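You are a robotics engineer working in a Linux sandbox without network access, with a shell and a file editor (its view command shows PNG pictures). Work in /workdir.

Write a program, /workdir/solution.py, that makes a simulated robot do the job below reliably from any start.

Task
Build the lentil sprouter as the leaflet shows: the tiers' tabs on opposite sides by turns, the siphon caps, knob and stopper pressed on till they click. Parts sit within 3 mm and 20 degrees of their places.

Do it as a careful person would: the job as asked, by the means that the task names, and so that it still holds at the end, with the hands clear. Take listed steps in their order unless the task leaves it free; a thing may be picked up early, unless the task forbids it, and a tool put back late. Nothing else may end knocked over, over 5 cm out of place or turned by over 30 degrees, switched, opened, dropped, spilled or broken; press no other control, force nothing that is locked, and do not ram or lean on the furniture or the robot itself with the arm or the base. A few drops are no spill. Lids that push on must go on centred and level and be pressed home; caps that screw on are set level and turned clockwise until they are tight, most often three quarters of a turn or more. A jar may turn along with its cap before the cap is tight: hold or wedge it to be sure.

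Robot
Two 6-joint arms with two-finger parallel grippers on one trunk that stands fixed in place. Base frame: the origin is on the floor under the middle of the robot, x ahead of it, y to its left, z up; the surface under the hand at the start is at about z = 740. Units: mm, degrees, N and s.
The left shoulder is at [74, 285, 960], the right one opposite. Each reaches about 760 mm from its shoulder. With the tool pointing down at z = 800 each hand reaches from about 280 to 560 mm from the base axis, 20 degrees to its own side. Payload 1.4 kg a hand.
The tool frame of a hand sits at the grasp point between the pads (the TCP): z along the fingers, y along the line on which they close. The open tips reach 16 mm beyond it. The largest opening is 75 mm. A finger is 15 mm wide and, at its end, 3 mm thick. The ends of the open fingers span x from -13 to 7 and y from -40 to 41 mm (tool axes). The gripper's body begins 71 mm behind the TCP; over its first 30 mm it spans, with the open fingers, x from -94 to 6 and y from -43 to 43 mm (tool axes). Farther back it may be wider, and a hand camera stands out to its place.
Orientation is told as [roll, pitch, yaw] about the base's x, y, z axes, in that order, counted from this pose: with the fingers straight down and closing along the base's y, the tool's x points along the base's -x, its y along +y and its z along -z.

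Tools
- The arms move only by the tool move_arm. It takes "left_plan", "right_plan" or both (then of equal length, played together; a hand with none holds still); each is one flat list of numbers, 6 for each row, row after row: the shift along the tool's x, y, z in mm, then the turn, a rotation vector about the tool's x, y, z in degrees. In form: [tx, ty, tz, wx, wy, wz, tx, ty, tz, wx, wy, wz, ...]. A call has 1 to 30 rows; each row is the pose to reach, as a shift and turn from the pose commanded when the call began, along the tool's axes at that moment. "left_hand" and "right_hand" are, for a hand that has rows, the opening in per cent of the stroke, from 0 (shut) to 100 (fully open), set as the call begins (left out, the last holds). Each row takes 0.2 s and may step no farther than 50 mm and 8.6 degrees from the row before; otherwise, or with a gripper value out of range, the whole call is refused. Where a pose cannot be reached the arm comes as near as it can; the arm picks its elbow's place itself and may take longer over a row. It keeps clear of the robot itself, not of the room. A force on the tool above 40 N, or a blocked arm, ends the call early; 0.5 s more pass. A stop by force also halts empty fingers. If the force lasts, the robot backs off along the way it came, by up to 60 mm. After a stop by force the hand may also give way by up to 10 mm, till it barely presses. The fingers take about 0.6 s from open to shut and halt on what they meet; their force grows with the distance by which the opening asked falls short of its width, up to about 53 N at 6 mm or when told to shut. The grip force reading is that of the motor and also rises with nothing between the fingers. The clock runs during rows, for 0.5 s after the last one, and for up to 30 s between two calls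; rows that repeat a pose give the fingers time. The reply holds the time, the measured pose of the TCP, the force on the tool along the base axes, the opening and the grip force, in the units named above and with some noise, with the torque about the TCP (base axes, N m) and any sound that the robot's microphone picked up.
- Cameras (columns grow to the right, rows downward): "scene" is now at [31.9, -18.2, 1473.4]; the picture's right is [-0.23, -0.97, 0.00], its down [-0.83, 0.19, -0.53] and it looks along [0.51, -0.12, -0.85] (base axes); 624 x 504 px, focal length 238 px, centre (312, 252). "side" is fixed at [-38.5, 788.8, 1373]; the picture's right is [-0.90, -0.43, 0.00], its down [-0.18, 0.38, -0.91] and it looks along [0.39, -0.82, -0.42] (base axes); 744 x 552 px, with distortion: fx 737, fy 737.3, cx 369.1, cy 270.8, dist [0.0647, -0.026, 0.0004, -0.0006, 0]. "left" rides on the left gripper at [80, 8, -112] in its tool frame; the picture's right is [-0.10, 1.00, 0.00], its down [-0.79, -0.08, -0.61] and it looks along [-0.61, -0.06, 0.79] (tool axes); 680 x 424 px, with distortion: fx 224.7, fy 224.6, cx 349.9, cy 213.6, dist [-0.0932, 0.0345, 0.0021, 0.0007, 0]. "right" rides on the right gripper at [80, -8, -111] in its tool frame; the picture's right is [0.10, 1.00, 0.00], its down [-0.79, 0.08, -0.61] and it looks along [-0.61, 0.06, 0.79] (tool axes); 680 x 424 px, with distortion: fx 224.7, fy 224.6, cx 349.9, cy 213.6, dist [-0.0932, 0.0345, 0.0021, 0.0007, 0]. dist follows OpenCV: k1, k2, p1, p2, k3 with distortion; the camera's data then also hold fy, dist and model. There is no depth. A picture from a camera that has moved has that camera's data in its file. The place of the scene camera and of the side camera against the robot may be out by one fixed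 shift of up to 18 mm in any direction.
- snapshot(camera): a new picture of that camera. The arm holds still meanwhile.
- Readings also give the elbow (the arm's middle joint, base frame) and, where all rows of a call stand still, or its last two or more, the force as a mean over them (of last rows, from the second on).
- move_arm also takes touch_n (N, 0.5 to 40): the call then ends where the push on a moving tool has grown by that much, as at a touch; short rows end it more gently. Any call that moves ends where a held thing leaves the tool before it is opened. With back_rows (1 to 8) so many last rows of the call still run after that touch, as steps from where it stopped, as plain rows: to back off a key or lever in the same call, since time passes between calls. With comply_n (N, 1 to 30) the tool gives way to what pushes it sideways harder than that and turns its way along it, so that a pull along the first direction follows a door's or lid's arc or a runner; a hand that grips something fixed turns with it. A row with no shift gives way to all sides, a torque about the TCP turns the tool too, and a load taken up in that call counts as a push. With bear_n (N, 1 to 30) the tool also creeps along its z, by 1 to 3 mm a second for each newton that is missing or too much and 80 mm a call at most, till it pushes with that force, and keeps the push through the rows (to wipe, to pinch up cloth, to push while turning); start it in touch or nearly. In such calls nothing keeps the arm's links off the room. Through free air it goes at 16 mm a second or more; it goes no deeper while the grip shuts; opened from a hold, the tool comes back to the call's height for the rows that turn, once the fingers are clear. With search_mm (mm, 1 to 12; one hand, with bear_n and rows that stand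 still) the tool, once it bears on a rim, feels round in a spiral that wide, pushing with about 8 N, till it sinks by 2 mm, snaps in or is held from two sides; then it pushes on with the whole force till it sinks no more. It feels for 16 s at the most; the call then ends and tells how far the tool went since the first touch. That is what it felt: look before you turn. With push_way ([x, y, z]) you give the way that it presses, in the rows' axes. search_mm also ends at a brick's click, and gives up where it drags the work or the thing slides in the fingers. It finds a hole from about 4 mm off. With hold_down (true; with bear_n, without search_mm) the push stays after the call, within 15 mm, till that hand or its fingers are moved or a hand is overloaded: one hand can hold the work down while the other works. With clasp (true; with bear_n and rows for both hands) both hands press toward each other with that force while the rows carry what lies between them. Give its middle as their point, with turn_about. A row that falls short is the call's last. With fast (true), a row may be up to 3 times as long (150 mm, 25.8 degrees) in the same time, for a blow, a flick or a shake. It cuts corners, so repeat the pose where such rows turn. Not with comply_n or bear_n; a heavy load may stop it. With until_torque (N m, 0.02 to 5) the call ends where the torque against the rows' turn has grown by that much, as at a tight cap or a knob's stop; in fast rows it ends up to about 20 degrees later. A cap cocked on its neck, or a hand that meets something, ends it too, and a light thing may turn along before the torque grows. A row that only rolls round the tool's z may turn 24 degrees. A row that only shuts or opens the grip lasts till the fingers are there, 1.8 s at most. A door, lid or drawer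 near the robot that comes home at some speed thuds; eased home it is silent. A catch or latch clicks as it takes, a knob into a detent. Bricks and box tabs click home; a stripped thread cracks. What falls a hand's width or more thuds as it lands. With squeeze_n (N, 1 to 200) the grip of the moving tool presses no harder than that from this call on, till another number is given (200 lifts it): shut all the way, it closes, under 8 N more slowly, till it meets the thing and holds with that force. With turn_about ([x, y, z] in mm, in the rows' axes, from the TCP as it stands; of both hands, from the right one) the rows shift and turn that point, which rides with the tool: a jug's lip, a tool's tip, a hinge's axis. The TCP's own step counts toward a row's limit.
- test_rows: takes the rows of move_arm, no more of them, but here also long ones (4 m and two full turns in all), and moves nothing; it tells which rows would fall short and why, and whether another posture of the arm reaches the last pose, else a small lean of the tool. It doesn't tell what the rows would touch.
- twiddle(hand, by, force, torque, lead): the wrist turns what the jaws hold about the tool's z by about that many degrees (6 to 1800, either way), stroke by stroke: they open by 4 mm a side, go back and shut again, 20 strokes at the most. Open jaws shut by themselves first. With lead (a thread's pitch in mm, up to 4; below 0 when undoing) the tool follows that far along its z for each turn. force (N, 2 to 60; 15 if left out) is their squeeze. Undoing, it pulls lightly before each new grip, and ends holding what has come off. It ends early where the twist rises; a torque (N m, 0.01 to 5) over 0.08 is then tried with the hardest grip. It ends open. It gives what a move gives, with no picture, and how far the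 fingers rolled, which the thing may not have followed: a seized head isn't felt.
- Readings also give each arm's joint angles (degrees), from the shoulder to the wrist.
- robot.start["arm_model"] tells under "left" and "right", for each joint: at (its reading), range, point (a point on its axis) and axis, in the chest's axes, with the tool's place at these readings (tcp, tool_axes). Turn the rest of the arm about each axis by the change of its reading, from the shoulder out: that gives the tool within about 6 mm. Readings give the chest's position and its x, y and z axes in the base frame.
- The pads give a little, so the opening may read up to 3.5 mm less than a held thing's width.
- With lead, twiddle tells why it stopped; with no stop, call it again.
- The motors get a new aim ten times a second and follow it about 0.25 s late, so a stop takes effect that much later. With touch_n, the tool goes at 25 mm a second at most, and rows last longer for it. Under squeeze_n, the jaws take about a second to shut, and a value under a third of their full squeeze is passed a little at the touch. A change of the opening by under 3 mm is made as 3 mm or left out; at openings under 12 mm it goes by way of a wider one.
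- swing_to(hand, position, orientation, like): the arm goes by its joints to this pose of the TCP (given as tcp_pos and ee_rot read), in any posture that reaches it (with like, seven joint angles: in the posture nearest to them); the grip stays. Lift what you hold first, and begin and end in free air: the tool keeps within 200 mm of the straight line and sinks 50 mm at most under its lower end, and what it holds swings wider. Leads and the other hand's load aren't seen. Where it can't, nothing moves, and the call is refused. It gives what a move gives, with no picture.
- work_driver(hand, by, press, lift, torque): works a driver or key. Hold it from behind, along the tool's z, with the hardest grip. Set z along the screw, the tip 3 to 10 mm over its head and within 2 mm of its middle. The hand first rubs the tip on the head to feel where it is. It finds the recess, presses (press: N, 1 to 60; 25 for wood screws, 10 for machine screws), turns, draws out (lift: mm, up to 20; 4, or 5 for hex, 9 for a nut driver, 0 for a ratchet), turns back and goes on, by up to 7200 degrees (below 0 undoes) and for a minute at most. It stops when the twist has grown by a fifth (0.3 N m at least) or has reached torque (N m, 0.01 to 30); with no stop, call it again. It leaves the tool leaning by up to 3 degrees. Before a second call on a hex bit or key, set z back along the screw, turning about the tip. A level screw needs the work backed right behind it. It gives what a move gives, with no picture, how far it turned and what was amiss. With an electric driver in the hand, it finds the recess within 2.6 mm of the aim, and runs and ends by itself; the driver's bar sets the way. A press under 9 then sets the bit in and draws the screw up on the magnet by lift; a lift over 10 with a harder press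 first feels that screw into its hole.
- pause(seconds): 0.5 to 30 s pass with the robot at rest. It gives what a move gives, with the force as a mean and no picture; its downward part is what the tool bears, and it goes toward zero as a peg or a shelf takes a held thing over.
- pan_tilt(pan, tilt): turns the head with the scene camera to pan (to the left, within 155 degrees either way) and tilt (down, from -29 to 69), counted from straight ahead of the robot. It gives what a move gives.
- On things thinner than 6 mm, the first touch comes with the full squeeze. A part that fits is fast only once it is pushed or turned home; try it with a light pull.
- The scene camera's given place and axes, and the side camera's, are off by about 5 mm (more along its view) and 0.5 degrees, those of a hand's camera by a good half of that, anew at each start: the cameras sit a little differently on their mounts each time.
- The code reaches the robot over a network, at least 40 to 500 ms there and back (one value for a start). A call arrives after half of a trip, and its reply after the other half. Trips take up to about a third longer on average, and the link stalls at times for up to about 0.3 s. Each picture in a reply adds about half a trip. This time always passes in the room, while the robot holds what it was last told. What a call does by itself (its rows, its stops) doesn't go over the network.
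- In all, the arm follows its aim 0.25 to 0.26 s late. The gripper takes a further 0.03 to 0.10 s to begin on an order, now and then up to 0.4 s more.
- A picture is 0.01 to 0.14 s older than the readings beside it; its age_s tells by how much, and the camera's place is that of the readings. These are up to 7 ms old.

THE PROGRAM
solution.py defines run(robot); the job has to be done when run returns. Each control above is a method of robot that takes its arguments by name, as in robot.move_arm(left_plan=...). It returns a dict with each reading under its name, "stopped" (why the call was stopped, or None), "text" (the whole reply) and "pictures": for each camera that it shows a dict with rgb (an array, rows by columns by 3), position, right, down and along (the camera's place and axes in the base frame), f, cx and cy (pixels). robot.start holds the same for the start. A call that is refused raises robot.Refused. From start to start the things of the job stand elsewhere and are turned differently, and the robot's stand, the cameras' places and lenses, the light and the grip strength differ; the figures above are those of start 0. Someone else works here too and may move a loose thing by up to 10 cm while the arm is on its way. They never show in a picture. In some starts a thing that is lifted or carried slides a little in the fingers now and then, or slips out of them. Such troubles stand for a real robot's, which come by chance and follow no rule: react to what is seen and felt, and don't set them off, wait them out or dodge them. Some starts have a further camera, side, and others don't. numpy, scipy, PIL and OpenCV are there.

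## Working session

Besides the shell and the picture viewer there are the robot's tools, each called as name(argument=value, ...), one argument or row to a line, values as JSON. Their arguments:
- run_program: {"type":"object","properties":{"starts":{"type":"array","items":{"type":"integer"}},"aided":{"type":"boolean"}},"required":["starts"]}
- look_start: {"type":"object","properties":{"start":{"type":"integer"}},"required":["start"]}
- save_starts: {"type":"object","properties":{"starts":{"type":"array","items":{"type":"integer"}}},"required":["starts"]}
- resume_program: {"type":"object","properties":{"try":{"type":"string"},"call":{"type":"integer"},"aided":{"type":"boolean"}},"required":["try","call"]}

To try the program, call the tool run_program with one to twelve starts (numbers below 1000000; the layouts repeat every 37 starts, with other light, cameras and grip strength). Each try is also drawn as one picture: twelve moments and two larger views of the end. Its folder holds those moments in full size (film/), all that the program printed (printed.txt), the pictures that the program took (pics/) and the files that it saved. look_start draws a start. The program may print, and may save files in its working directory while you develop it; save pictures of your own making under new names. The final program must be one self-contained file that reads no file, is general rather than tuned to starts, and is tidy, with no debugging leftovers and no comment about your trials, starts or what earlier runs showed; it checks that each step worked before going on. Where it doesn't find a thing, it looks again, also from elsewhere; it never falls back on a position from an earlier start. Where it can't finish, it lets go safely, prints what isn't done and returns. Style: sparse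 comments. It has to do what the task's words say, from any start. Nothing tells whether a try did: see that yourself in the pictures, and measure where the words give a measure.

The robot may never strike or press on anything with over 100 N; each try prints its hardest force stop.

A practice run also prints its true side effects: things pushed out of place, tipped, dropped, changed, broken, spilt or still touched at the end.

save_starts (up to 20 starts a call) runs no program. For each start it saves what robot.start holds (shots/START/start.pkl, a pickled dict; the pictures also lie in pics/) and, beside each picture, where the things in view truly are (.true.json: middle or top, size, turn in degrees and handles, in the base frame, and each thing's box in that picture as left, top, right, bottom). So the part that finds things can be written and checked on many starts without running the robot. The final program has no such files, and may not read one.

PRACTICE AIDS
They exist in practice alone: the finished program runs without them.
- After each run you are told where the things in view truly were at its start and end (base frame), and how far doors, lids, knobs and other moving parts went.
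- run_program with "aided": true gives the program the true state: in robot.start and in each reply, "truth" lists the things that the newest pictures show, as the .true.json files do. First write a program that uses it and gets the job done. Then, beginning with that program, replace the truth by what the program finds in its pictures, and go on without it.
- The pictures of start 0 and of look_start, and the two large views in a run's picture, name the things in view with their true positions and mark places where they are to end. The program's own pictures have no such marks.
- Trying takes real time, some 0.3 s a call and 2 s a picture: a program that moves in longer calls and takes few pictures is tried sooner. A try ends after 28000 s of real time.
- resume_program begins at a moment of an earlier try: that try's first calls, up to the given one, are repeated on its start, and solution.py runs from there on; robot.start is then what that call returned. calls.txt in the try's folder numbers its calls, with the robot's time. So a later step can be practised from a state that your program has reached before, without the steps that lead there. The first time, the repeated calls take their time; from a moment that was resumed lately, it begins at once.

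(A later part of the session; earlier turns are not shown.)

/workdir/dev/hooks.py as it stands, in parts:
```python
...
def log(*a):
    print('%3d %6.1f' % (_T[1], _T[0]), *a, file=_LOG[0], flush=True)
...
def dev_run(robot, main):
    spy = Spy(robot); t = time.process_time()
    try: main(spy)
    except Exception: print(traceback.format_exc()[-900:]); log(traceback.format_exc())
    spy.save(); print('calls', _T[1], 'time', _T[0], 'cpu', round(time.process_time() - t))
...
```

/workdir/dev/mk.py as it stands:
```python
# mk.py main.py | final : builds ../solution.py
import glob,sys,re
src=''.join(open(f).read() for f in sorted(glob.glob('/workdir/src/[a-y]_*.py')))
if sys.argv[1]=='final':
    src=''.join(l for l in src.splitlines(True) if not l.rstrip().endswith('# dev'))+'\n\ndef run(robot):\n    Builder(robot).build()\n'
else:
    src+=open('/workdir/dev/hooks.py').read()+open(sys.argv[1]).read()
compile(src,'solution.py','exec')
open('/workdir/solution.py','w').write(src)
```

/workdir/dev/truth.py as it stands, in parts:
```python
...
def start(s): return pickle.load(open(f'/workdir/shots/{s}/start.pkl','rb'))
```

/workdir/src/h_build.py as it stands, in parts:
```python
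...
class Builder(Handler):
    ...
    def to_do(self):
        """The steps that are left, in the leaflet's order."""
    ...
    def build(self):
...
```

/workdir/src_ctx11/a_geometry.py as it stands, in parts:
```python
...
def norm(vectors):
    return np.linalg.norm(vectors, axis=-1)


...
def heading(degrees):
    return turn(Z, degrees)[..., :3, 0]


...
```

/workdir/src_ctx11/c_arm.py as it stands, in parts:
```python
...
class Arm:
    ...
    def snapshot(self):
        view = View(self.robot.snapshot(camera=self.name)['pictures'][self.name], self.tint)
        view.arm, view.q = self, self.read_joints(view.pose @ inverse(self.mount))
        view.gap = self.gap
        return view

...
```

```bash
cd /workdir && ls -t dev | head -40; cat dev/main*.py 2>/dev/null | head -60; sed -n 125,260p src/f_eyes.py
```

```text
meas.py
tmp.png
final_v3.py
e21.py
final_v2.py
e20.py
x14.py
e19.py
final_v1.py
e18.py
x13.py
t11.py
e6.py
e5.py
t10.py
t9.py
e4.py
e3.py
a.png
t8.py
t7.py
t6.py
t5.py
t1.py
e2.py
t4.py
t3.py
t2.py
e1.py
hm.py
cen.py
pl.py
ll.py
tb2.py
tb.py
tmp_bowl.png
x8.py
hooks.py
e48.py
unused.py
            high = arm.joints(tool_pose(origin(arm.base) + reach * heading(q[0]) + [0, 0, 70], q[0] - q[5], 10))
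            yield raised(start, 60, 0), high, raised(end, 60, 0)

    def park(self, arm):
        yaws, leans = grid(arm.side * np.arange(-20, 61, 10.0), (0, 10))
        poses = tool_pose(origin(arm.base) + 175 * heading(yaws) + [0, 0, 60], yaws, leans)
        room = np.minimum(self.clearance(arm, poses, STROKE), 70) + arm.side * yaws / 20 - leans / 10
        merit = room - 200 * (arm.reach(poses) < 1) - self.bad_luck(poses)
        self.travel(arm, poses[np.argmax(merit)], None if arm.held else STROKE)

    def cover(self, view, part=None):
        """Marks what the hand, its load and the parts in front of part hide in a view."""
        view.hidden[:] = 0
        arm = getattr(view, 'arm', None)
        if arm:
            tool = view.pose @ inverse(from_twist(arm.errors[12:]) @ arm.mount)
            pieces = [finger_piece(k, side, view.gap) for k in range(4) for side in (-1, 1)]
            pieces += [np.column_stack(grid((-94, 7), (-45, 45), (-66, -100))),
                       np.column_stack(grid((-70, -14), (-30, 30), (-90, -150)))]
            if arm.held and arm.held is not part:
                pieces.append(carry(arm.grip, arm.held.kind.body))
            for piece in pieces:
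                view.hide(carry(tool, piece), 10 if not arm.calibrated else 2 if part is arm.held else 4)
        if part is self.knob:
            # The table's wooden edge has the knob's colour.
            for piece in self.room.edge():
                view.hide(piece, 1)
        if part is None or not part.mark:
            return
        eye = origin(view.pose)
        for other in self.standing():
            beneath = other.ground < part.ground - 5
            if other is not part and not beneath and norm(other.middle - eye) < norm(part.middle - eye):
                view.hide(other.body(), 3)
            if other.kind is TIER and other.turn_known and (other is part or not beneath):
                view.hide(carry(other.pose, TAB), 2)

    def in_view(self, view, part):
        """How much of a part's outline a view shows; none if it is far off or seen too much from the side."""
        away = part.middle - origin(view.pose)
        distance = norm(away)
        steep = -away[2] - part.kind.height / 2 > distance * (0.25 if part.kind.big else 0.1)
        if not steep or distance > (620 if part.kind.big else 400) or norm(view.flat(part.middle)) > 1.6:
            return 0.0
        self.cover(view, part)
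        return view.shows(view.pixels(view.outline(part.body(), 40)[0])).mean()

    def sight(self, view, part):
        """Fits a part where it was or, failing that, near by; gives the fit, if any, and where it started from."""
        rough, good = not view.arm.calibrated, 0.55 if part.kind.big else 0.72
        fit = None if rough else fit_part(view, part, part.pose, (5, 5, 3))
        if fit and fit.quality > good and fit.shown > 0.35 and (fit.quality > 0.75 or norm(fit.shift) < 5):
            return fit, np.zeros(3)
        if part in self.stack[:-1]:
            return None, None
        others = [other.middle for other in self.standing()
                  if other.colour == part.colour and other is not part and abs(other.ground - part.ground) < 20]
        ground = 'table' if part.on_table else None
        for score, place in best_places([view], part, part.spot, 70 if rough else 130, ground, 4):
            if score > 0.55 and all(norm((place - other)[:2]) > part.kind.radius + 4 for other in others):
                start = place - part.spot
                spread = (12, 12, 12 if rough else 2)
                fit = fit_part(view, part, shift(*start) @ part.pose, spread, (10, 7, 4, 2.5, 2.5))
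                return fit if fit.quality > (good if rough else 0.75) and fit.shown > 0.35 else None, start
        return None, None

    def displace(self, part, by):
        """Notes that a part has been moved, and with it the whole stack if it is on that."""
        along = [other for other in self.standing() if other.built] if part.built else [part]
        for other in along:
            other.put(shift(*by[:2]) @ other.pose, up=0.5)
        part.turn_known = part.built and part.turn_known

    @staticmethod
    def bare_at(view, part):
        pixels = view.pixels(part.middle + np.vstack([circle(part.kind.radius * share, 0, 16) for share in (0.2, 0.5)]))
        return (view.match('table', pixels) > 0.4).mean()

    def look(self, arm):
        """A picture from the hand. A change is believed only when a second picture, with the arm at rest, shows it."""
        for trusting in (False, True):
            if trusting:
                self.robot.pause(seconds=0.7)
            view = arm.snapshot()
            view.pose = arm.camera(view.q, arm.errors)
            arm.wobble = np.eye(4)
            if self.measure(view, trusting):
                break
        self.cover(view)
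        return view

    def compare(self, view):
        """The parts that a view shows, each with its fit and its place; by how much some have moved; those gone."""
        calibrated = view.arm.calibrated
        fits, moved, gone = {}, {}, []
        for part in self.standing():
            buried = part in self.stack[1:-1] or (part.built and not part.kind.big)
            shown = self.in_view(view, part) if not buried and (part.kind.big or calibrated) else 0
            fit, start = self.sight(view, part) if shown > 0.4 else (None, None)
            if shown > 0.4: log('    sight %-12s d %.0f shown %.2f' % (part.name, norm(part.middle - origin(view.pose)), shown), *([] if not fit else ['q %.2f' % fit.quality, start + fit.shift]))  # dev
            if fit:
                miss = start + fit.free_shift
                slack = 2 + norm(part.middle - origin(view.pose)) / 100
                steady = not calibrated or miss @ np.linalg.solve(fit.covariance + slack ** 2 * np.eye(3), miss) < 9
                if steady or part not in self.stack[:-1]:
                    fits[part] = fit, part.mark.point + miss
                    if not steady:
                        moved[part] = start + fit.shift
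            elif shown > 0.8 and calibrated and not part.built and self.bare_at(view, part) > 0.8:
                gone.append(part)
        return fits, moved, gone

    def measure(self, view, trusting=True):
        """Updates the parts and refines the arm's errors from a view; False if the view is in doubt."""
        arm = view.arm
        fits, moved, gone = self.compare(view)
        if moved or gone: log('    MOVED', [(p.name, v) for p, v in moved.items()], 'GONE', [p.name for p in gone], 'of', len(fits))  # dev
        if not trusting and (moved or gone or not fits):
            return False
        if (len(moved) > 1 and len(fits) - len(moved) < 2) or (len(gone) > 1 and not fits):
            return False
        for part in gone:
            part.mark = None
        for part, by in moved.items():
            self.displace(part, by)
        for part, (fit, _) in fits.items():
            part.seen = view
            if isinstance(fit, SpotFit):
                part.attitude = part.turned(bearing((fit.motion @ part.attitude)[:3, 0]))
        seen = [(part.mark, point, fit.covariance) for part, (fit, point) in fits.items()]
        if seen:
            self.calibration.add(view, seen)
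            self.calibration.solve()
            wobble = from_twist(view.sighting['wobble'])
            view.pose = arm.camera(view.q, arm.errors) @ wobble
            mount = from_twist(arm.errors[12:]) @ arm.mount
```

```bash
cd /workdir && sed -n 30,220p src/b_vision.py; sed -n 410,450p src/f_eyes.py
```

```text
    if not peaks.any():
        return np.ones(3)
    colours = bins[np.argwhere(peaks)]
    table = colours[np.argmax(np.log(counts[peaks]) - 15 * colours.sum(1))]
    return np.exp(-np.median(chroma[norm(chroma[:, ::2] - table) < 0.07], 0) - [0.19, 0, 0.12])


class View:
    def __init__(self, picture, tint):
        self.focal = np.array([picture['f'], picture.get('fy', picture['f'])])
        self.centre = np.array([picture['cx'], picture['cy']])
        self.lens = np.array(picture.get('dist', np.zeros(5)), float)
        self.pose = shift(*picture['position'])
        u, _, vt = np.linalg.svd(np.column_stack([picture['right'], picture['down'], picture['along']]))
        self.pose[:3, :3] = u @ vt
        rgb = np.asarray(picture['rgb'], np.float32) * tint.astype(np.float32)
        smooth = cv2.GaussianBlur(rgb, (0, 0), 0.9)
        table = likeness(smooth / 100, 'table') > 0.5
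        level = float(np.median(smooth[table][:, 1])) if table.sum() > 500 else 100.0
        self.rgb, self.smooth = rgb / level, smooth / level
        self.hidden = np.zeros(rgb.shape[:2], np.float32)

    def distort(self, flat):
        k1, k2, p1, p2, k3 = self.lens
        x, y = flat[..., 0], flat[..., 1]
        r2 = x * x + y * y
        gain = 1 + r2 * (k1 + r2 * (k2 + r2 * k3))
        return np.stack([x * gain + 2 * p1 * x * y + p2 * (r2 + 2 * x * x),
                         y * gain + p1 * (r2 + 2 * y * y) + 2 * p2 * x * y], -1)

    def flat(self, points):
        local = (points - origin(self.pose)) @ self.pose[:3, :3]
        return local[..., :2] / np.maximum(local[..., 2:], 0.2 * norm(local)[..., None] + 1e-6)

    def pixels(self, points):
        return np.clip(self.distort(self.flat(points)) * self.focal + self.centre, -3000, 3000)

    @staticmethod
    def sample(image, pixels, outside=0.0):
        spots = pixels.reshape(-1, 2)
        coordinates = [spots[:, 1], spots[:, 0]]
        planes = [ndimage.map_coordinates(plane, coordinates, order=1, cval=outside)
                  for plane in np.moveaxis(np.atleast_3d(image), -1, 0)]
        return np.stack(planes, -1).reshape(pixels.shape[:-1] + image.shape[2:])

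    def shows(self, pixels):
        return self.sample(self.hidden, pixels, 1.0) < 0.01

    def match(self, colour, pixels):
        return likeness(self.sample(self.smooth, pixels), colour)

    def outline(self, points, count):
        """Evenly spread points on the outline of a convex body, and its outward normals in the picture."""
        flat = self.flat(points)
        corners = cv2.convexHull(flat.astype(np.float32), returnPoints=False).ravel()
        corners = np.append(corners, corners[0])
        length = np.append(0, np.cumsum(norm(np.diff(flat[corners], axis=0))))
        places = np.arange(count) * length[-1] / count

        def along(offset):
            return np.stack([np.interp((places + offset) % length[-1], length, c) for c in points[corners].T], -1)

        step = length[-1] / 400
        tangent = self.pixels(along(step)) - self.pixels(along(-step))
        return along(0), tangent[:, ::-1] * [1, -1] / (norm(tangent)[:, None] + 1e-9)

    def hide(self, points, margin):
        hull = cv2.convexHull(self.flat(points).astype(np.float32))[:, 0]
        fine = np.linspace(hull, np.roll(hull, -1, 0), 6, axis=1).reshape(-1, 2)
        polygon = np.round(np.clip(self.distort(fine) * self.focal + self.centre, -3000, 3000)).astype(np.int32)
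        cv2.fillPoly(self.hidden, [polygon], 1.0)
        cv2.polylines(self.hidden, [polygon], True, 1.0, 2 * margin + 1)

    def edges(self, pixels, normals, colour, reach, fringe):
        """How far along each normal the colour ends, to a fraction of a pixel, and whether it does.

        A glossy wall mirrors the room near its outline, so its colour may fade up to fringe pixels early.
        """
        span = 5 + fringe
        steps = np.arange(-2 * reach - 2 * fringe - span - 1, 2 * reach + span + 1.1) / 2
        line = pixels[:, None] + steps[:, None] * normals[:, None]
        across = (normals[:, ::-1] * [1, -1])[:, None]
        profile = sum(self.sample(self.rgb, line + side * across) for side in (-1, 0, 1)) / 3
        total = np.cumsum(np.pad(likeness(profile, colour), ((0, 0), (1, 0))), 1)
        at = np.arange(span + 1, len(steps) - span - 1)
        drop = (total[:, at] - total[:, at - span] - total[:, at + span + 1] + total[:, at + 1]) / span
        best = np.argmax(drop - 0.15 * np.abs(steps[at]) / (reach + fringe), 1)
        rows, offset = np.arange(len(pixels)), steps[at[best]]
        if fringe:
            beyond = np.minimum(at[best, None] + np.arange(-2, 2 * fringe + 3), len(steps) - 3)
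            sharp = norm(profile[rows[:, None], beyond + 2] - profile[rows[:, None], beyond - 2])
            offset = steps[beyond[rows, np.argmax(np.minimum(sharp, 0.4) - 0.008 * np.arange(sharp.shape[1]), 1)]]
        for _ in range(2):
            middle = np.clip(np.round((offset - steps[0]) * 2).astype(int), 5, len(steps) - 6)
            window = profile[rows[:, None], middle[:, None] + np.arange(-5, 6)]
            inner, outer = window[:, :2].mean(1), window[:, -2:].mean(1)
            contrast = axis = inner - outer
            if colour != 'black':
                shade = outer / (norm(outer)[:, None] + 1e-9)
                axis = contrast - 0.9 * (contrast * shade).sum(1, keepdims=True) * shade
            share = ((window - outer[:, None]) * axis[:, None]).sum(-1)
            share = np.clip(share / np.maximum((contrast * axis).sum(1, keepdims=True), 1e-4), -0.1, 1.1)
            offset = steps[middle] + 0.5 * (share[:, 2:-2].sum(1) - 3.5)
        return offset, drop[rows, best] > (0.3 if fringe else 0.45)


class Fit:
    """Shifts bodies until their outline lies on the edge of their colour in a view.

    The spread tells how far they may be out along x, y and z and, with two more numbers, tilted about x and y.
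    """

    def __init__(self, view, bodies, colour, spread, reaches=(6, 4, 2.5, 2.5), count=120, usable=None):
        free = len(spread)
        prior = np.diag(np.asarray(spread, float) ** -2.0)
        pivot = shift(*np.vstack(bodies).mean(0))

        def motion(change):
            return pivot @ from_twist(np.append(change, np.zeros(6 - free))) @ inverse(pivot)

        change = np.zeros(free)
        for reach in reaches:
            self.motion = motion(change)
            outlines = [view.outline(carry(self.motion, body), count) for body in bodies]
            points, normals = (np.vstack(column) for column in zip(*outlines))
            pixels, points = view.pixels(points), carry(inverse(self.motion), points)
            shown = view.shows(pixels) & (usable(points) if usable else True)
            fringe = 0 if colour == 'black' else int(np.clip(0.06 * np.ptp(pixels, axis=0).max() - 5, 0, 8))
            offset, found = view.edges(pixels, normals, colour, reach, fringe)
            slope = np.stack([((view.pixels(carry(motion(change + 0.01 * axis), points)) - pixels) * normals).sum(1)
                              for axis in np.eye(free)], 1) / 0.01
            step = np.zeros(free)
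            for scale in (reach, reach / 3, reach / 5):
                weight = (found & shown) / (1 + ((offset - slope @ step) / scale) ** 2)
                step = np.linalg.solve(slope.T * weight @ slope + prior, slope.T * weight @ offset - prior @ change)
            change = change + step
        self.motion, self.shift, self.tilt = motion(change), change[:3], change[3:]
        miss = offset - slope @ step
        self.shown = shown.mean()
        self.quality = (found & shown & (np.abs(miss) < 1)).sum() / max(shown.sum(), 10)
        self.misfit = np.where(found, np.minimum(miss ** 2 / 2, 1), 1)[shown].mean() if shown.any() else 1.0
        # Blur and shading move whole stretches of an edge together, which limits what many points can tell.
        nx, ny = normals.T
        warps = np.stack([np.ones_like(nx), nx, ny, nx * nx - ny * ny, 2 * nx * ny], 1)
        root = np.sqrt(weight)[:, None]
        trust = root * np.linalg.inv(0.5 ** 2 * np.eye(len(nx)) + 0.2 ** 2 * (root * warps) @ (root * warps).T) * root.T
        self.covariance = np.linalg.inv(slope.T @ trust @ slope + np.eye(free) / 100 ** 2)
        self.free_shift = self.shift + (self.covariance @ slope.T @ trust @ miss)[:3]
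        self.debug = pixels, normals, miss, found & shown  # dev


class SpotFit:
    """Like Fit, for a flat pattern of small dark spots, which may also have turned by a few degrees."""

    def __init__(self, view, pose, spots, spread):
        light = cv2.GaussianBlur(view.rgb.mean(-1), (0, 0), 0.6)
        dark = 1 - light / (cv2.morphologyEx(light, cv2.MORPH_CLOSE, np.ones((11, 11))) + 1e-3)
        prior = np.diag(np.concatenate([spread, (0.3, 0.3, 5)[len(spread) - 3:]]) ** -2.0)
        pivot = shift(*origin(pose))

        def motion(change):
            return pivot @ from_twist(change) @ inverse(pivot)

        def pixels(change):
            return view.pixels(carry(motion(change) @ pose, spots))

        span = np.arange(-8, 8.1, 1.0)
        trials = np.column_stack(grid(span, span, [0], [0], [0], np.arange(-9, 9.1, 1.5)))
        at = pixels(trials)
        blurred = np.minimum(cv2.GaussianBlur(dark, (0, 0), 1.2), 0.3)
        change = trials[np.argmax((view.sample(blurred, at) * view.shows(at)).sum(1))]
        size = 1.0 + 1.6 * view.focal[0] / norm(origin(pose - view.pose))
        window = np.column_stack(grid(*[np.linspace(-1.6, 1.6, 11)] * 2)) * size
        for scale in (2.0, 1.0, 0.5, 0.5):
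            at = pixels(change)
            values = view.sample(dark, at[:, None] + window)
            mass = np.maximum(values - 0.3 * values.max(1, keepdims=True), 0) * (norm(window) <= 1.6 * size) + 1e-9
            offset = mass @ window / mass.sum(1, keepdims=True)
            shown = view.shows(at[:, None] + window).all(1)
            found = shown & (values.max(1) > 0.12)
            weight = np.repeat(found / (1 + (norm(offset) / scale) ** 2), 2) / 0.25 ** 2
            slope = (pixels(change + 0.01 * np.eye(6)) - at).reshape(6, -1).T / 0.01
            step = np.linalg.solve(slope.T * weight @ slope + prior, slope.T * weight @ offset.ravel() - prior @ change)
            change = change + step
        self.motion, self.shift, self.tilt = motion(change), change[:3], change[3:5]
        self.shown = shown.mean()
        self.quality = (found & (norm(offset) < 0.6)).sum() / max(shown.sum(), 7)
        prior[:3, :3] = np.eye(3) / 100 ** 2
        self.covariance = np.linalg.inv(slope.T * weight @ slope + prior)[:3, :3]
        self.free_shift = self.shift + self.covariance @ (self.shift / np.square(spread[:3]))
        self.debug = at, offset, found  # dev
        likely = norm(fit.shift) < 15 and norm(fit.tilt) > 3 and (fit.motion @ part.pose)[2, 2] > 0.93
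        if fit.quality < 0.72 or fit.shown < 0.5 or not likely:
            return False
        part.put(fit.motion @ part.pose, 3, 3)
        part.seen = view
        if part.built:
            part.built = False
            self.stack.remove(part)
            raise Failed(f'the {part.name} sits askew')
        return True

    def right_way(self, view, part):
        """Evidence, from -1 to 1, that a small part's top and foot are not the other way round."""
        kind, eye = part.kind, origin(view.pose)
        self.cover(view, part)
        if kind is STOPPER:
            misfits = [fit_part(view, part, pose, (6, 6, 1)).misfit for pose in (part.pose, part.flipped)]
            log('    end', part.middle, 'misfits', misfits)  # dev
            return np.clip((misfits[1] - misfits[0]) / 0.1, -1, 1)
        # Caps and the knob have a bore in the foot, which is darker than its rim.
        facing = part.attitude[:3, 2] @ (eye - part.middle) / norm(eye - part.middle)
        faces = part.pose @ shift(*grid((-1, 0, 1), (-1, 0, 1), [kind.height * (facing > 0)]))
        bore, rim = (view.pixels(carry(faces, circle(share * kind.radius, 0, 16))) for share in (0.2, 0.73))
        width = abs(facing) * 2 * kind.radius * view.focal[0] / norm(eye - part.middle)
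        if width < 6 or not view.shows(rim).all():
            return 0.0
        light = view.rgb.max(-1) + 1e-3
        ratio = (view.sample(light, bore).mean(1) / np.percentile(view.sample(light, rim), 30, axis=1)).min()
        log('    end', part.middle, 'facing %.2f width %.1f ratio %.2f' % (facing, width, ratio))  # dev
        return np.sign(facing) * np.clip(np.log(ratio / 0.77) / 0.17, -1, 1) * min(width / 10, 1)

    def viewpoints(self, arm, target, distances, aims=(14,)):
        """Tool poses whose camera sees target at an angle aim off the fingers' direction, and their traits."""
        towards = bearing(target - origin(arm.base))
        swing, lean, distance, aim = grid(np.arange(-90, 91, 15), np.arange(-20, 46, 10), distances, aims)
        ahead = distance[:, None] * turn(Y, -aim)[:, :3, 2] + origin(arm.mount) * [1, 0, 1]
        poses = tool_pose(target, towards + swing, lean) @ shift(*-ahead.T)
        keep = arm.reach(poses) > 4
        poses = poses[keep]
        load = carry(arm.grip, arm.held.kind.hull) if arm.held else None
        room = self.clearance(arm, poses, STROKE, load=load) if len(poses) else np.zeros(0)
```

```bash
cd /workdir/dev && cp -r ../src ../src_ctx12 && cat > lean1.py <<'E'


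def stack_truth(cell, tag):
    if cell.robot.truth is None: return
    cell.robot.snapshot(camera='side' if 'side' in cell.robot.start['pictures'] else 'scene')
    found = {}
    for t in cell.robot.truth or []:
        for n in ('bowl', 'green', 'yellow', 'orange', 'sprouter lid'):
            if n in t['name']: found[n] = np.array(t['centre']) - ('tier' in t['name']) * 10 * heading(t['yaw'])
    if 'bowl' not in found: return log('LEAN', tag, 'no bowl')
    est = ['%s' % (p.mark.point - cell.bowl.mark.point)[:2].round(1) for p in cell.stack[1:] if p.mark]
    log('LEAN', tag, 'true', *[(found[n] - found['bowl'])[:2].round(1) for n in ('green', 'yellow', 'orange', 'sprouter lid') if n in found and norm((found[n] - found['bowl'])[:2]) < 12], 'est', *est, 'bowl err', (cell.bowl.mark.point - found['bowl'])[:2].round(1))


class Dev(Builder):
    def attempt(self, step):
        name = next(iter(self.to_do()), 'end')
        ok = super().attempt(step)
        if self.ready: stack_truth(self, name)
        return ok

    def straighten(self, middle, pressed=False):
        stack_truth(self, '  before straighten %s way %s' % (pressed, ((self.bowl.mark.point - middle)[:2]).round(1)))
        super().straighten(middle, pressed)
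        stack_truth(self, '  after straighten')


def run(robot):
    dev_run(robot, lambda spy: Dev(spy).build())
E
python mk.py lean1.py && echo ok
```

```text
ok
```

run_program(
  starts=[173003,16223,288061,424242],
  aided=true,
)

```text
start 173003: the program ran to its end; ended at 630 s after 424 calls; force stops 0; side effects: none; picture: runs/056_start173003/film.png
truly, at the start (base frame, mm): sprouter catch bowl middle [508.0, -118.0, 765.0], turned -89.0 degrees; green sprouting tier middle [540.0, -290.0, 761.0], turned -9.0 degrees; yellow sprouting tier middle [382.0, 132.0, 761.0], turned 40.0 degrees; orange sprouting tier middle [536.0, 68.0, 761.0], turned 18.0 degrees; sprouter lid middle [333.0, -366.0, 752.0], turned 171.0 degrees; siphon cap middle [447.0, -5.0, 751.0], turned -111.0 degrees; siphon cap middle [381.0, -162.0, 751.0], turned -70.0 degrees; siphon cap middle [411.0, -224.0, 749.0], turned -152.0 degrees; wooden lid knob middle [310.0, -162.0, 754.0], turned 175.0 degrees; filler stopper middle [352.0, -234.0, 752.0], turned 55.0 degrees; wing nut middle [310.0, 399.0, 750.0], turned -59.0 degrees; wing nut middle [309.0, 484.0, 750.0], turned -119.0 degrees; stuffer crosshead middle [402.0, 320.0, 751.0], turned -85.0 degrees; vent cap middle [307.0, 259.0, 748.0], turned -89.0 degrees; stuffing nozzle middle [339.0, 584.0, 751.0], turned -89.0 degrees; stuffer piston middle [541.0, 352.0, 822.0], turned -149.0 degrees
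truly, at the end (base frame, mm): sprouter catch bowl middle [508.0, -118.0, 765.0], turned -89.0 degrees; green sprouting tier middle [509.0, -129.0, 805.0], turned -88.0 degrees; yellow sprouting tier middle [508.0, -110.0, 841.0], turned 92.0 degrees; orange sprouting tier middle [508.0, -130.0, 877.0], turned -84.0 degrees; sprouter lid middle [508.0, -120.0, 904.0], turned -85.0 degrees; siphon cap middle [507.0, -96.0, 841.0], turned -67.0 degrees; siphon cap middle [510.0, -144.0, 877.0], turned -75.0 degrees; siphon cap middle [510.0, -143.0, 805.0], turned -4.0 degrees; wooden lid knob middle [508.0, -120.0, 916.0], turned -68.0 degrees; filler stopper middle [511.0, -155.0, 915.0], turned 151.0 degrees; wing nut middle [309.0, 484.0, 750.0], turned -119.0 degrees; wing nut middle [310.0, 399.0, 750.0], turned -59.0 degrees; stuffing nozzle middle [339.0, 584.0, 751.0], turned -89.0 degrees; vent cap middle [307.0, 259.0, 748.0], turned -89.0 degrees; stuffer crosshead middle [402.0, 320.0, 751.0], turned -85.0 degrees; stuffer stand middle [500.0, 512.0, 824.0], turned -89.0 degrees
The sprouter is built.
calls 424 time 629.6 cpu 75

start 16223: the program ran to its end; ended at 735 s after 527 calls; force stops 0; side effects: none; picture: runs/056_start16223/film.png
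truly, at the start (base frame, mm): sprouter catch bowl middle [597.0, -163.0, 765.0], turned -113.0 degrees; green sprouting tier middle [669.0, -373.0, 761.0], turned -40.0 degrees; yellow sprouting tier middle [442.0, 98.0, 761.0], turned 65.0 degrees; orange sprouting tier middle [606.0, 54.0, 761.0], turned 11.0 degrees; sprouter lid middle [416.0, -316.0, 752.0], turned 138.0 degrees; siphon cap middle [438.0, -60.0, 749.0], turned 157.0 degrees; siphon cap middle [425.0, -112.0, 751.0], turned -99.0 degrees; siphon cap middle [523.0, -275.0, 749.0], turned -21.0 degrees; wooden lid knob middle [369.0, -132.0, 754.0], turned 142.0 degrees; filler stopper middle [347.0, -211.0, 752.0], turned 96.0 degrees; vent cap middle [378.0, 259.0, 748.0], turned -89.0 degrees; stuffer crosshead middle [472.0, 320.0, 751.0], turned -85.0 degrees; hand wheel middle [568.0, 257.0, 752.0], turned -89.0 degrees; wing nut middle [381.0, 399.0, 750.0], turned -59.0 degrees
truly, at the end (base frame, mm): sprouter catch bowl middle [553.0, -147.0, 765.0], turned -112.0 degrees; green sprouting tier middle [554.0, -158.0, 805.0], turned -89.0 degrees; yellow sprouting tier middle [553.0, -139.0, 841.0], turned 92.0 degrees; orange sprouting tier middle [554.0, -158.0, 877.0], turned -87.0 degrees; sprouter lid middle [554.0, -148.0, 904.0], turned -89.0 degrees; siphon cap middle [553.0, -125.0, 841.0], turned 70.0 degrees; wooden lid knob middle [554.0, -148.0, 916.0], turned -108.0 degrees; filler stopper middle [555.0, -183.0, 915.0], turned -143.0 degrees; wing nut middle [380.0, 484.0, 750.0], turned -119.0 degrees; wing nut middle [381.0, 399.0, 750.0], turned -59.0 degrees; stuffing nozzle middle [410.0, 584.0, 751.0], turned -89.0 degrees; vent cap middle [378.0, 259.0, 748.0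], turned -89.0 degrees; stuffer crosshead middle [472.0, 320.0, 751.0], turned -85.0 degrees
The sprouter is built.
calls 527 time 735.1 cpu 104

start 288061: the program ran to its end; ended at 621 s after 404 calls; force stops 0; side effects: none; picture: runs/056_start288061/film.png
truly, at the start (base frame, mm): sprouter catch bowl middle [543.0, -224.0, 765.0], turned -89.0 degrees; green sprouting tier middle [570.0, -478.0, 761.0], turned -132.0 degrees; yellow sprouting tier middle [410.0, -5.0, 761.0], turned 67.0 degrees; orange sprouting tier middle [571.0, -52.0, 761.0], turned 11.0 degrees; sprouter lid middle [401.0, -416.0, 752.0], turned -69.0 degrees; siphon cap middle [453.0, -146.0, 751.0], turned -78.0 degrees; siphon cap middle [399.0, -225.0, 751.0], turned -95.0 degrees; siphon cap middle [470.0, -338.0, 749.0], turned 59.0 degrees; wooden lid knob middle [326.0, -238.0, 754.0], turned -15.0 degrees; filler stopper middle [353.0, -310.0, 752.0], turned 21.0 degrees; vent cap middle [343.0, 153.0, 748.0], turned -89.0 degrees; stuffer crosshead middle [437.0, 214.0, 751.0], turned -85.0 degrees; hand wheel middle [533.0, 151.0, 752.0], turned -89.0 degrees; wing nut middle [346.0, 293.0, 750.0], turned -59.0 degrees; stuffer piston middle [576.0, 246.0, 822.0], turned -149.0 degrees
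truly, at the end (base frame, mm): sprouter catch bowl middle [543.0, -224.0, 765.0], turned -89.0 degrees; green sprouting tier middle [544.0, -235.0, 805.0], turned -88.0 degrees; yellow sprouting tier middle [543.0, -217.0, 841.0], turned 92.0 degrees; orange sprouting tier middle [544.0, -237.0, 877.0], turned -85.0 degrees; sprouter lid middle [542.0, -227.0, 904.0], turned -85.0 degrees; siphon cap middle [545.0, -251.0, 877.0], turned -31.0 degrees; siphon cap middle [544.0, -249.0, 805.0], turned 71.0 degrees; wooden lid knob middle [542.0, -227.0, 916.0], turned 30.0 degrees; filler stopper middle [545.0, -262.0, 915.0], turned 154.0 degrees; wing nut middle [345.0, 378.0, 750.0], turned -119.0 degrees; stuffing nozzle middle [374.0, 478.0, 751.0], turned -89.0 degrees; wing nut middle [346.0, 293.0, 750.0], turned -59.0 degrees; piston seal middle [436.0, 604.0, 745.0], turned -89.0 degrees
The sprouter is built.
calls 404 time 620.0 cpu 62

start 424242: the program ran to its end; ended at 657 s after 478 calls; force stops 0; side effects: none; picture: runs/056_start424242/film.png
truly, at the start (base frame, mm): sprouter catch bowl middle [579.0, -189.0, 765.0], turned -89.0 degrees; green sprouting tier middle [611.0, -360.0, 761.0], turned -9.0 degrees; yellow sprouting tier middle [421.0, 60.0, 761.0], turned 37.0 degrees; orange sprouting tier middle [596.0, -20.0, 761.0], turned 43.0 degrees; sprouter lid middle [411.0, -418.0, 752.0], turned 179.0 degrees; siphon cap middle [459.0, -108.0, 749.0], turned -150.0 degrees; siphon cap middle [442.0, -198.0, 751.0], turned -67.0 degrees; siphon cap middle [413.0, -152.0, 749.0], turned 29.0 degrees; wooden lid knob middle [353.0, -78.0, 754.0], turned -6.0 degrees; filler stopper middle [425.0, -259.0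, 752.0], turned 23.0 degrees; vent cap middle [378.0, 188.0, 748.0], turned -89.0 degrees; stuffer crosshead middle [472.0, 250.0, 751.0], turned -85.0 degrees; wing nut middle [381.0, 328.0, 750.0], turned -59.0 degrees; hand wheel middle [568.0, 186.0, 752.0], turned -89.0 degrees
truly, at the end (base frame, mm): sprouter catch bowl middle [520.0, -247.0, 765.0], turned -92.0 degrees; green sprouting tier middle [522.0, -257.0, 805.0], turned -85.0 degrees; yellow sprouting tier middle [519.0, -238.0, 841.0], turned 96.0 degrees; orange sprouting tier middle [521.0, -258.0, 877.0], turned -84.0 degrees; sprouter lid middle [519.0, -248.0, 904.0], turned -85.0 degrees; siphon cap middle [523.0, -271.0, 805.0], turned -105.0 degrees; siphon cap middle [518.0, -224.0, 841.0], turned -60.0 degrees; wooden lid knob middle [519.0, -248.0, 916.0], turned 109.0 degrees; filler stopper middle [522.0, -283.0, 915.0], turned 68.0 degrees; wing nut middle [380.0, 413.0, 750.0], turned -119.0 degrees; wing nut middle [381.0, 328.0, 750.0], turned -59.0 degrees; stuffing nozzle middle [410.0, 514.0, 751.0], turned -89.0 degrees; vent cap middle [378.0, 188.0, 748.0], turned -89.0 degrees
The sprouter is built.
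calls 478 time 657.0 cpu 94
```

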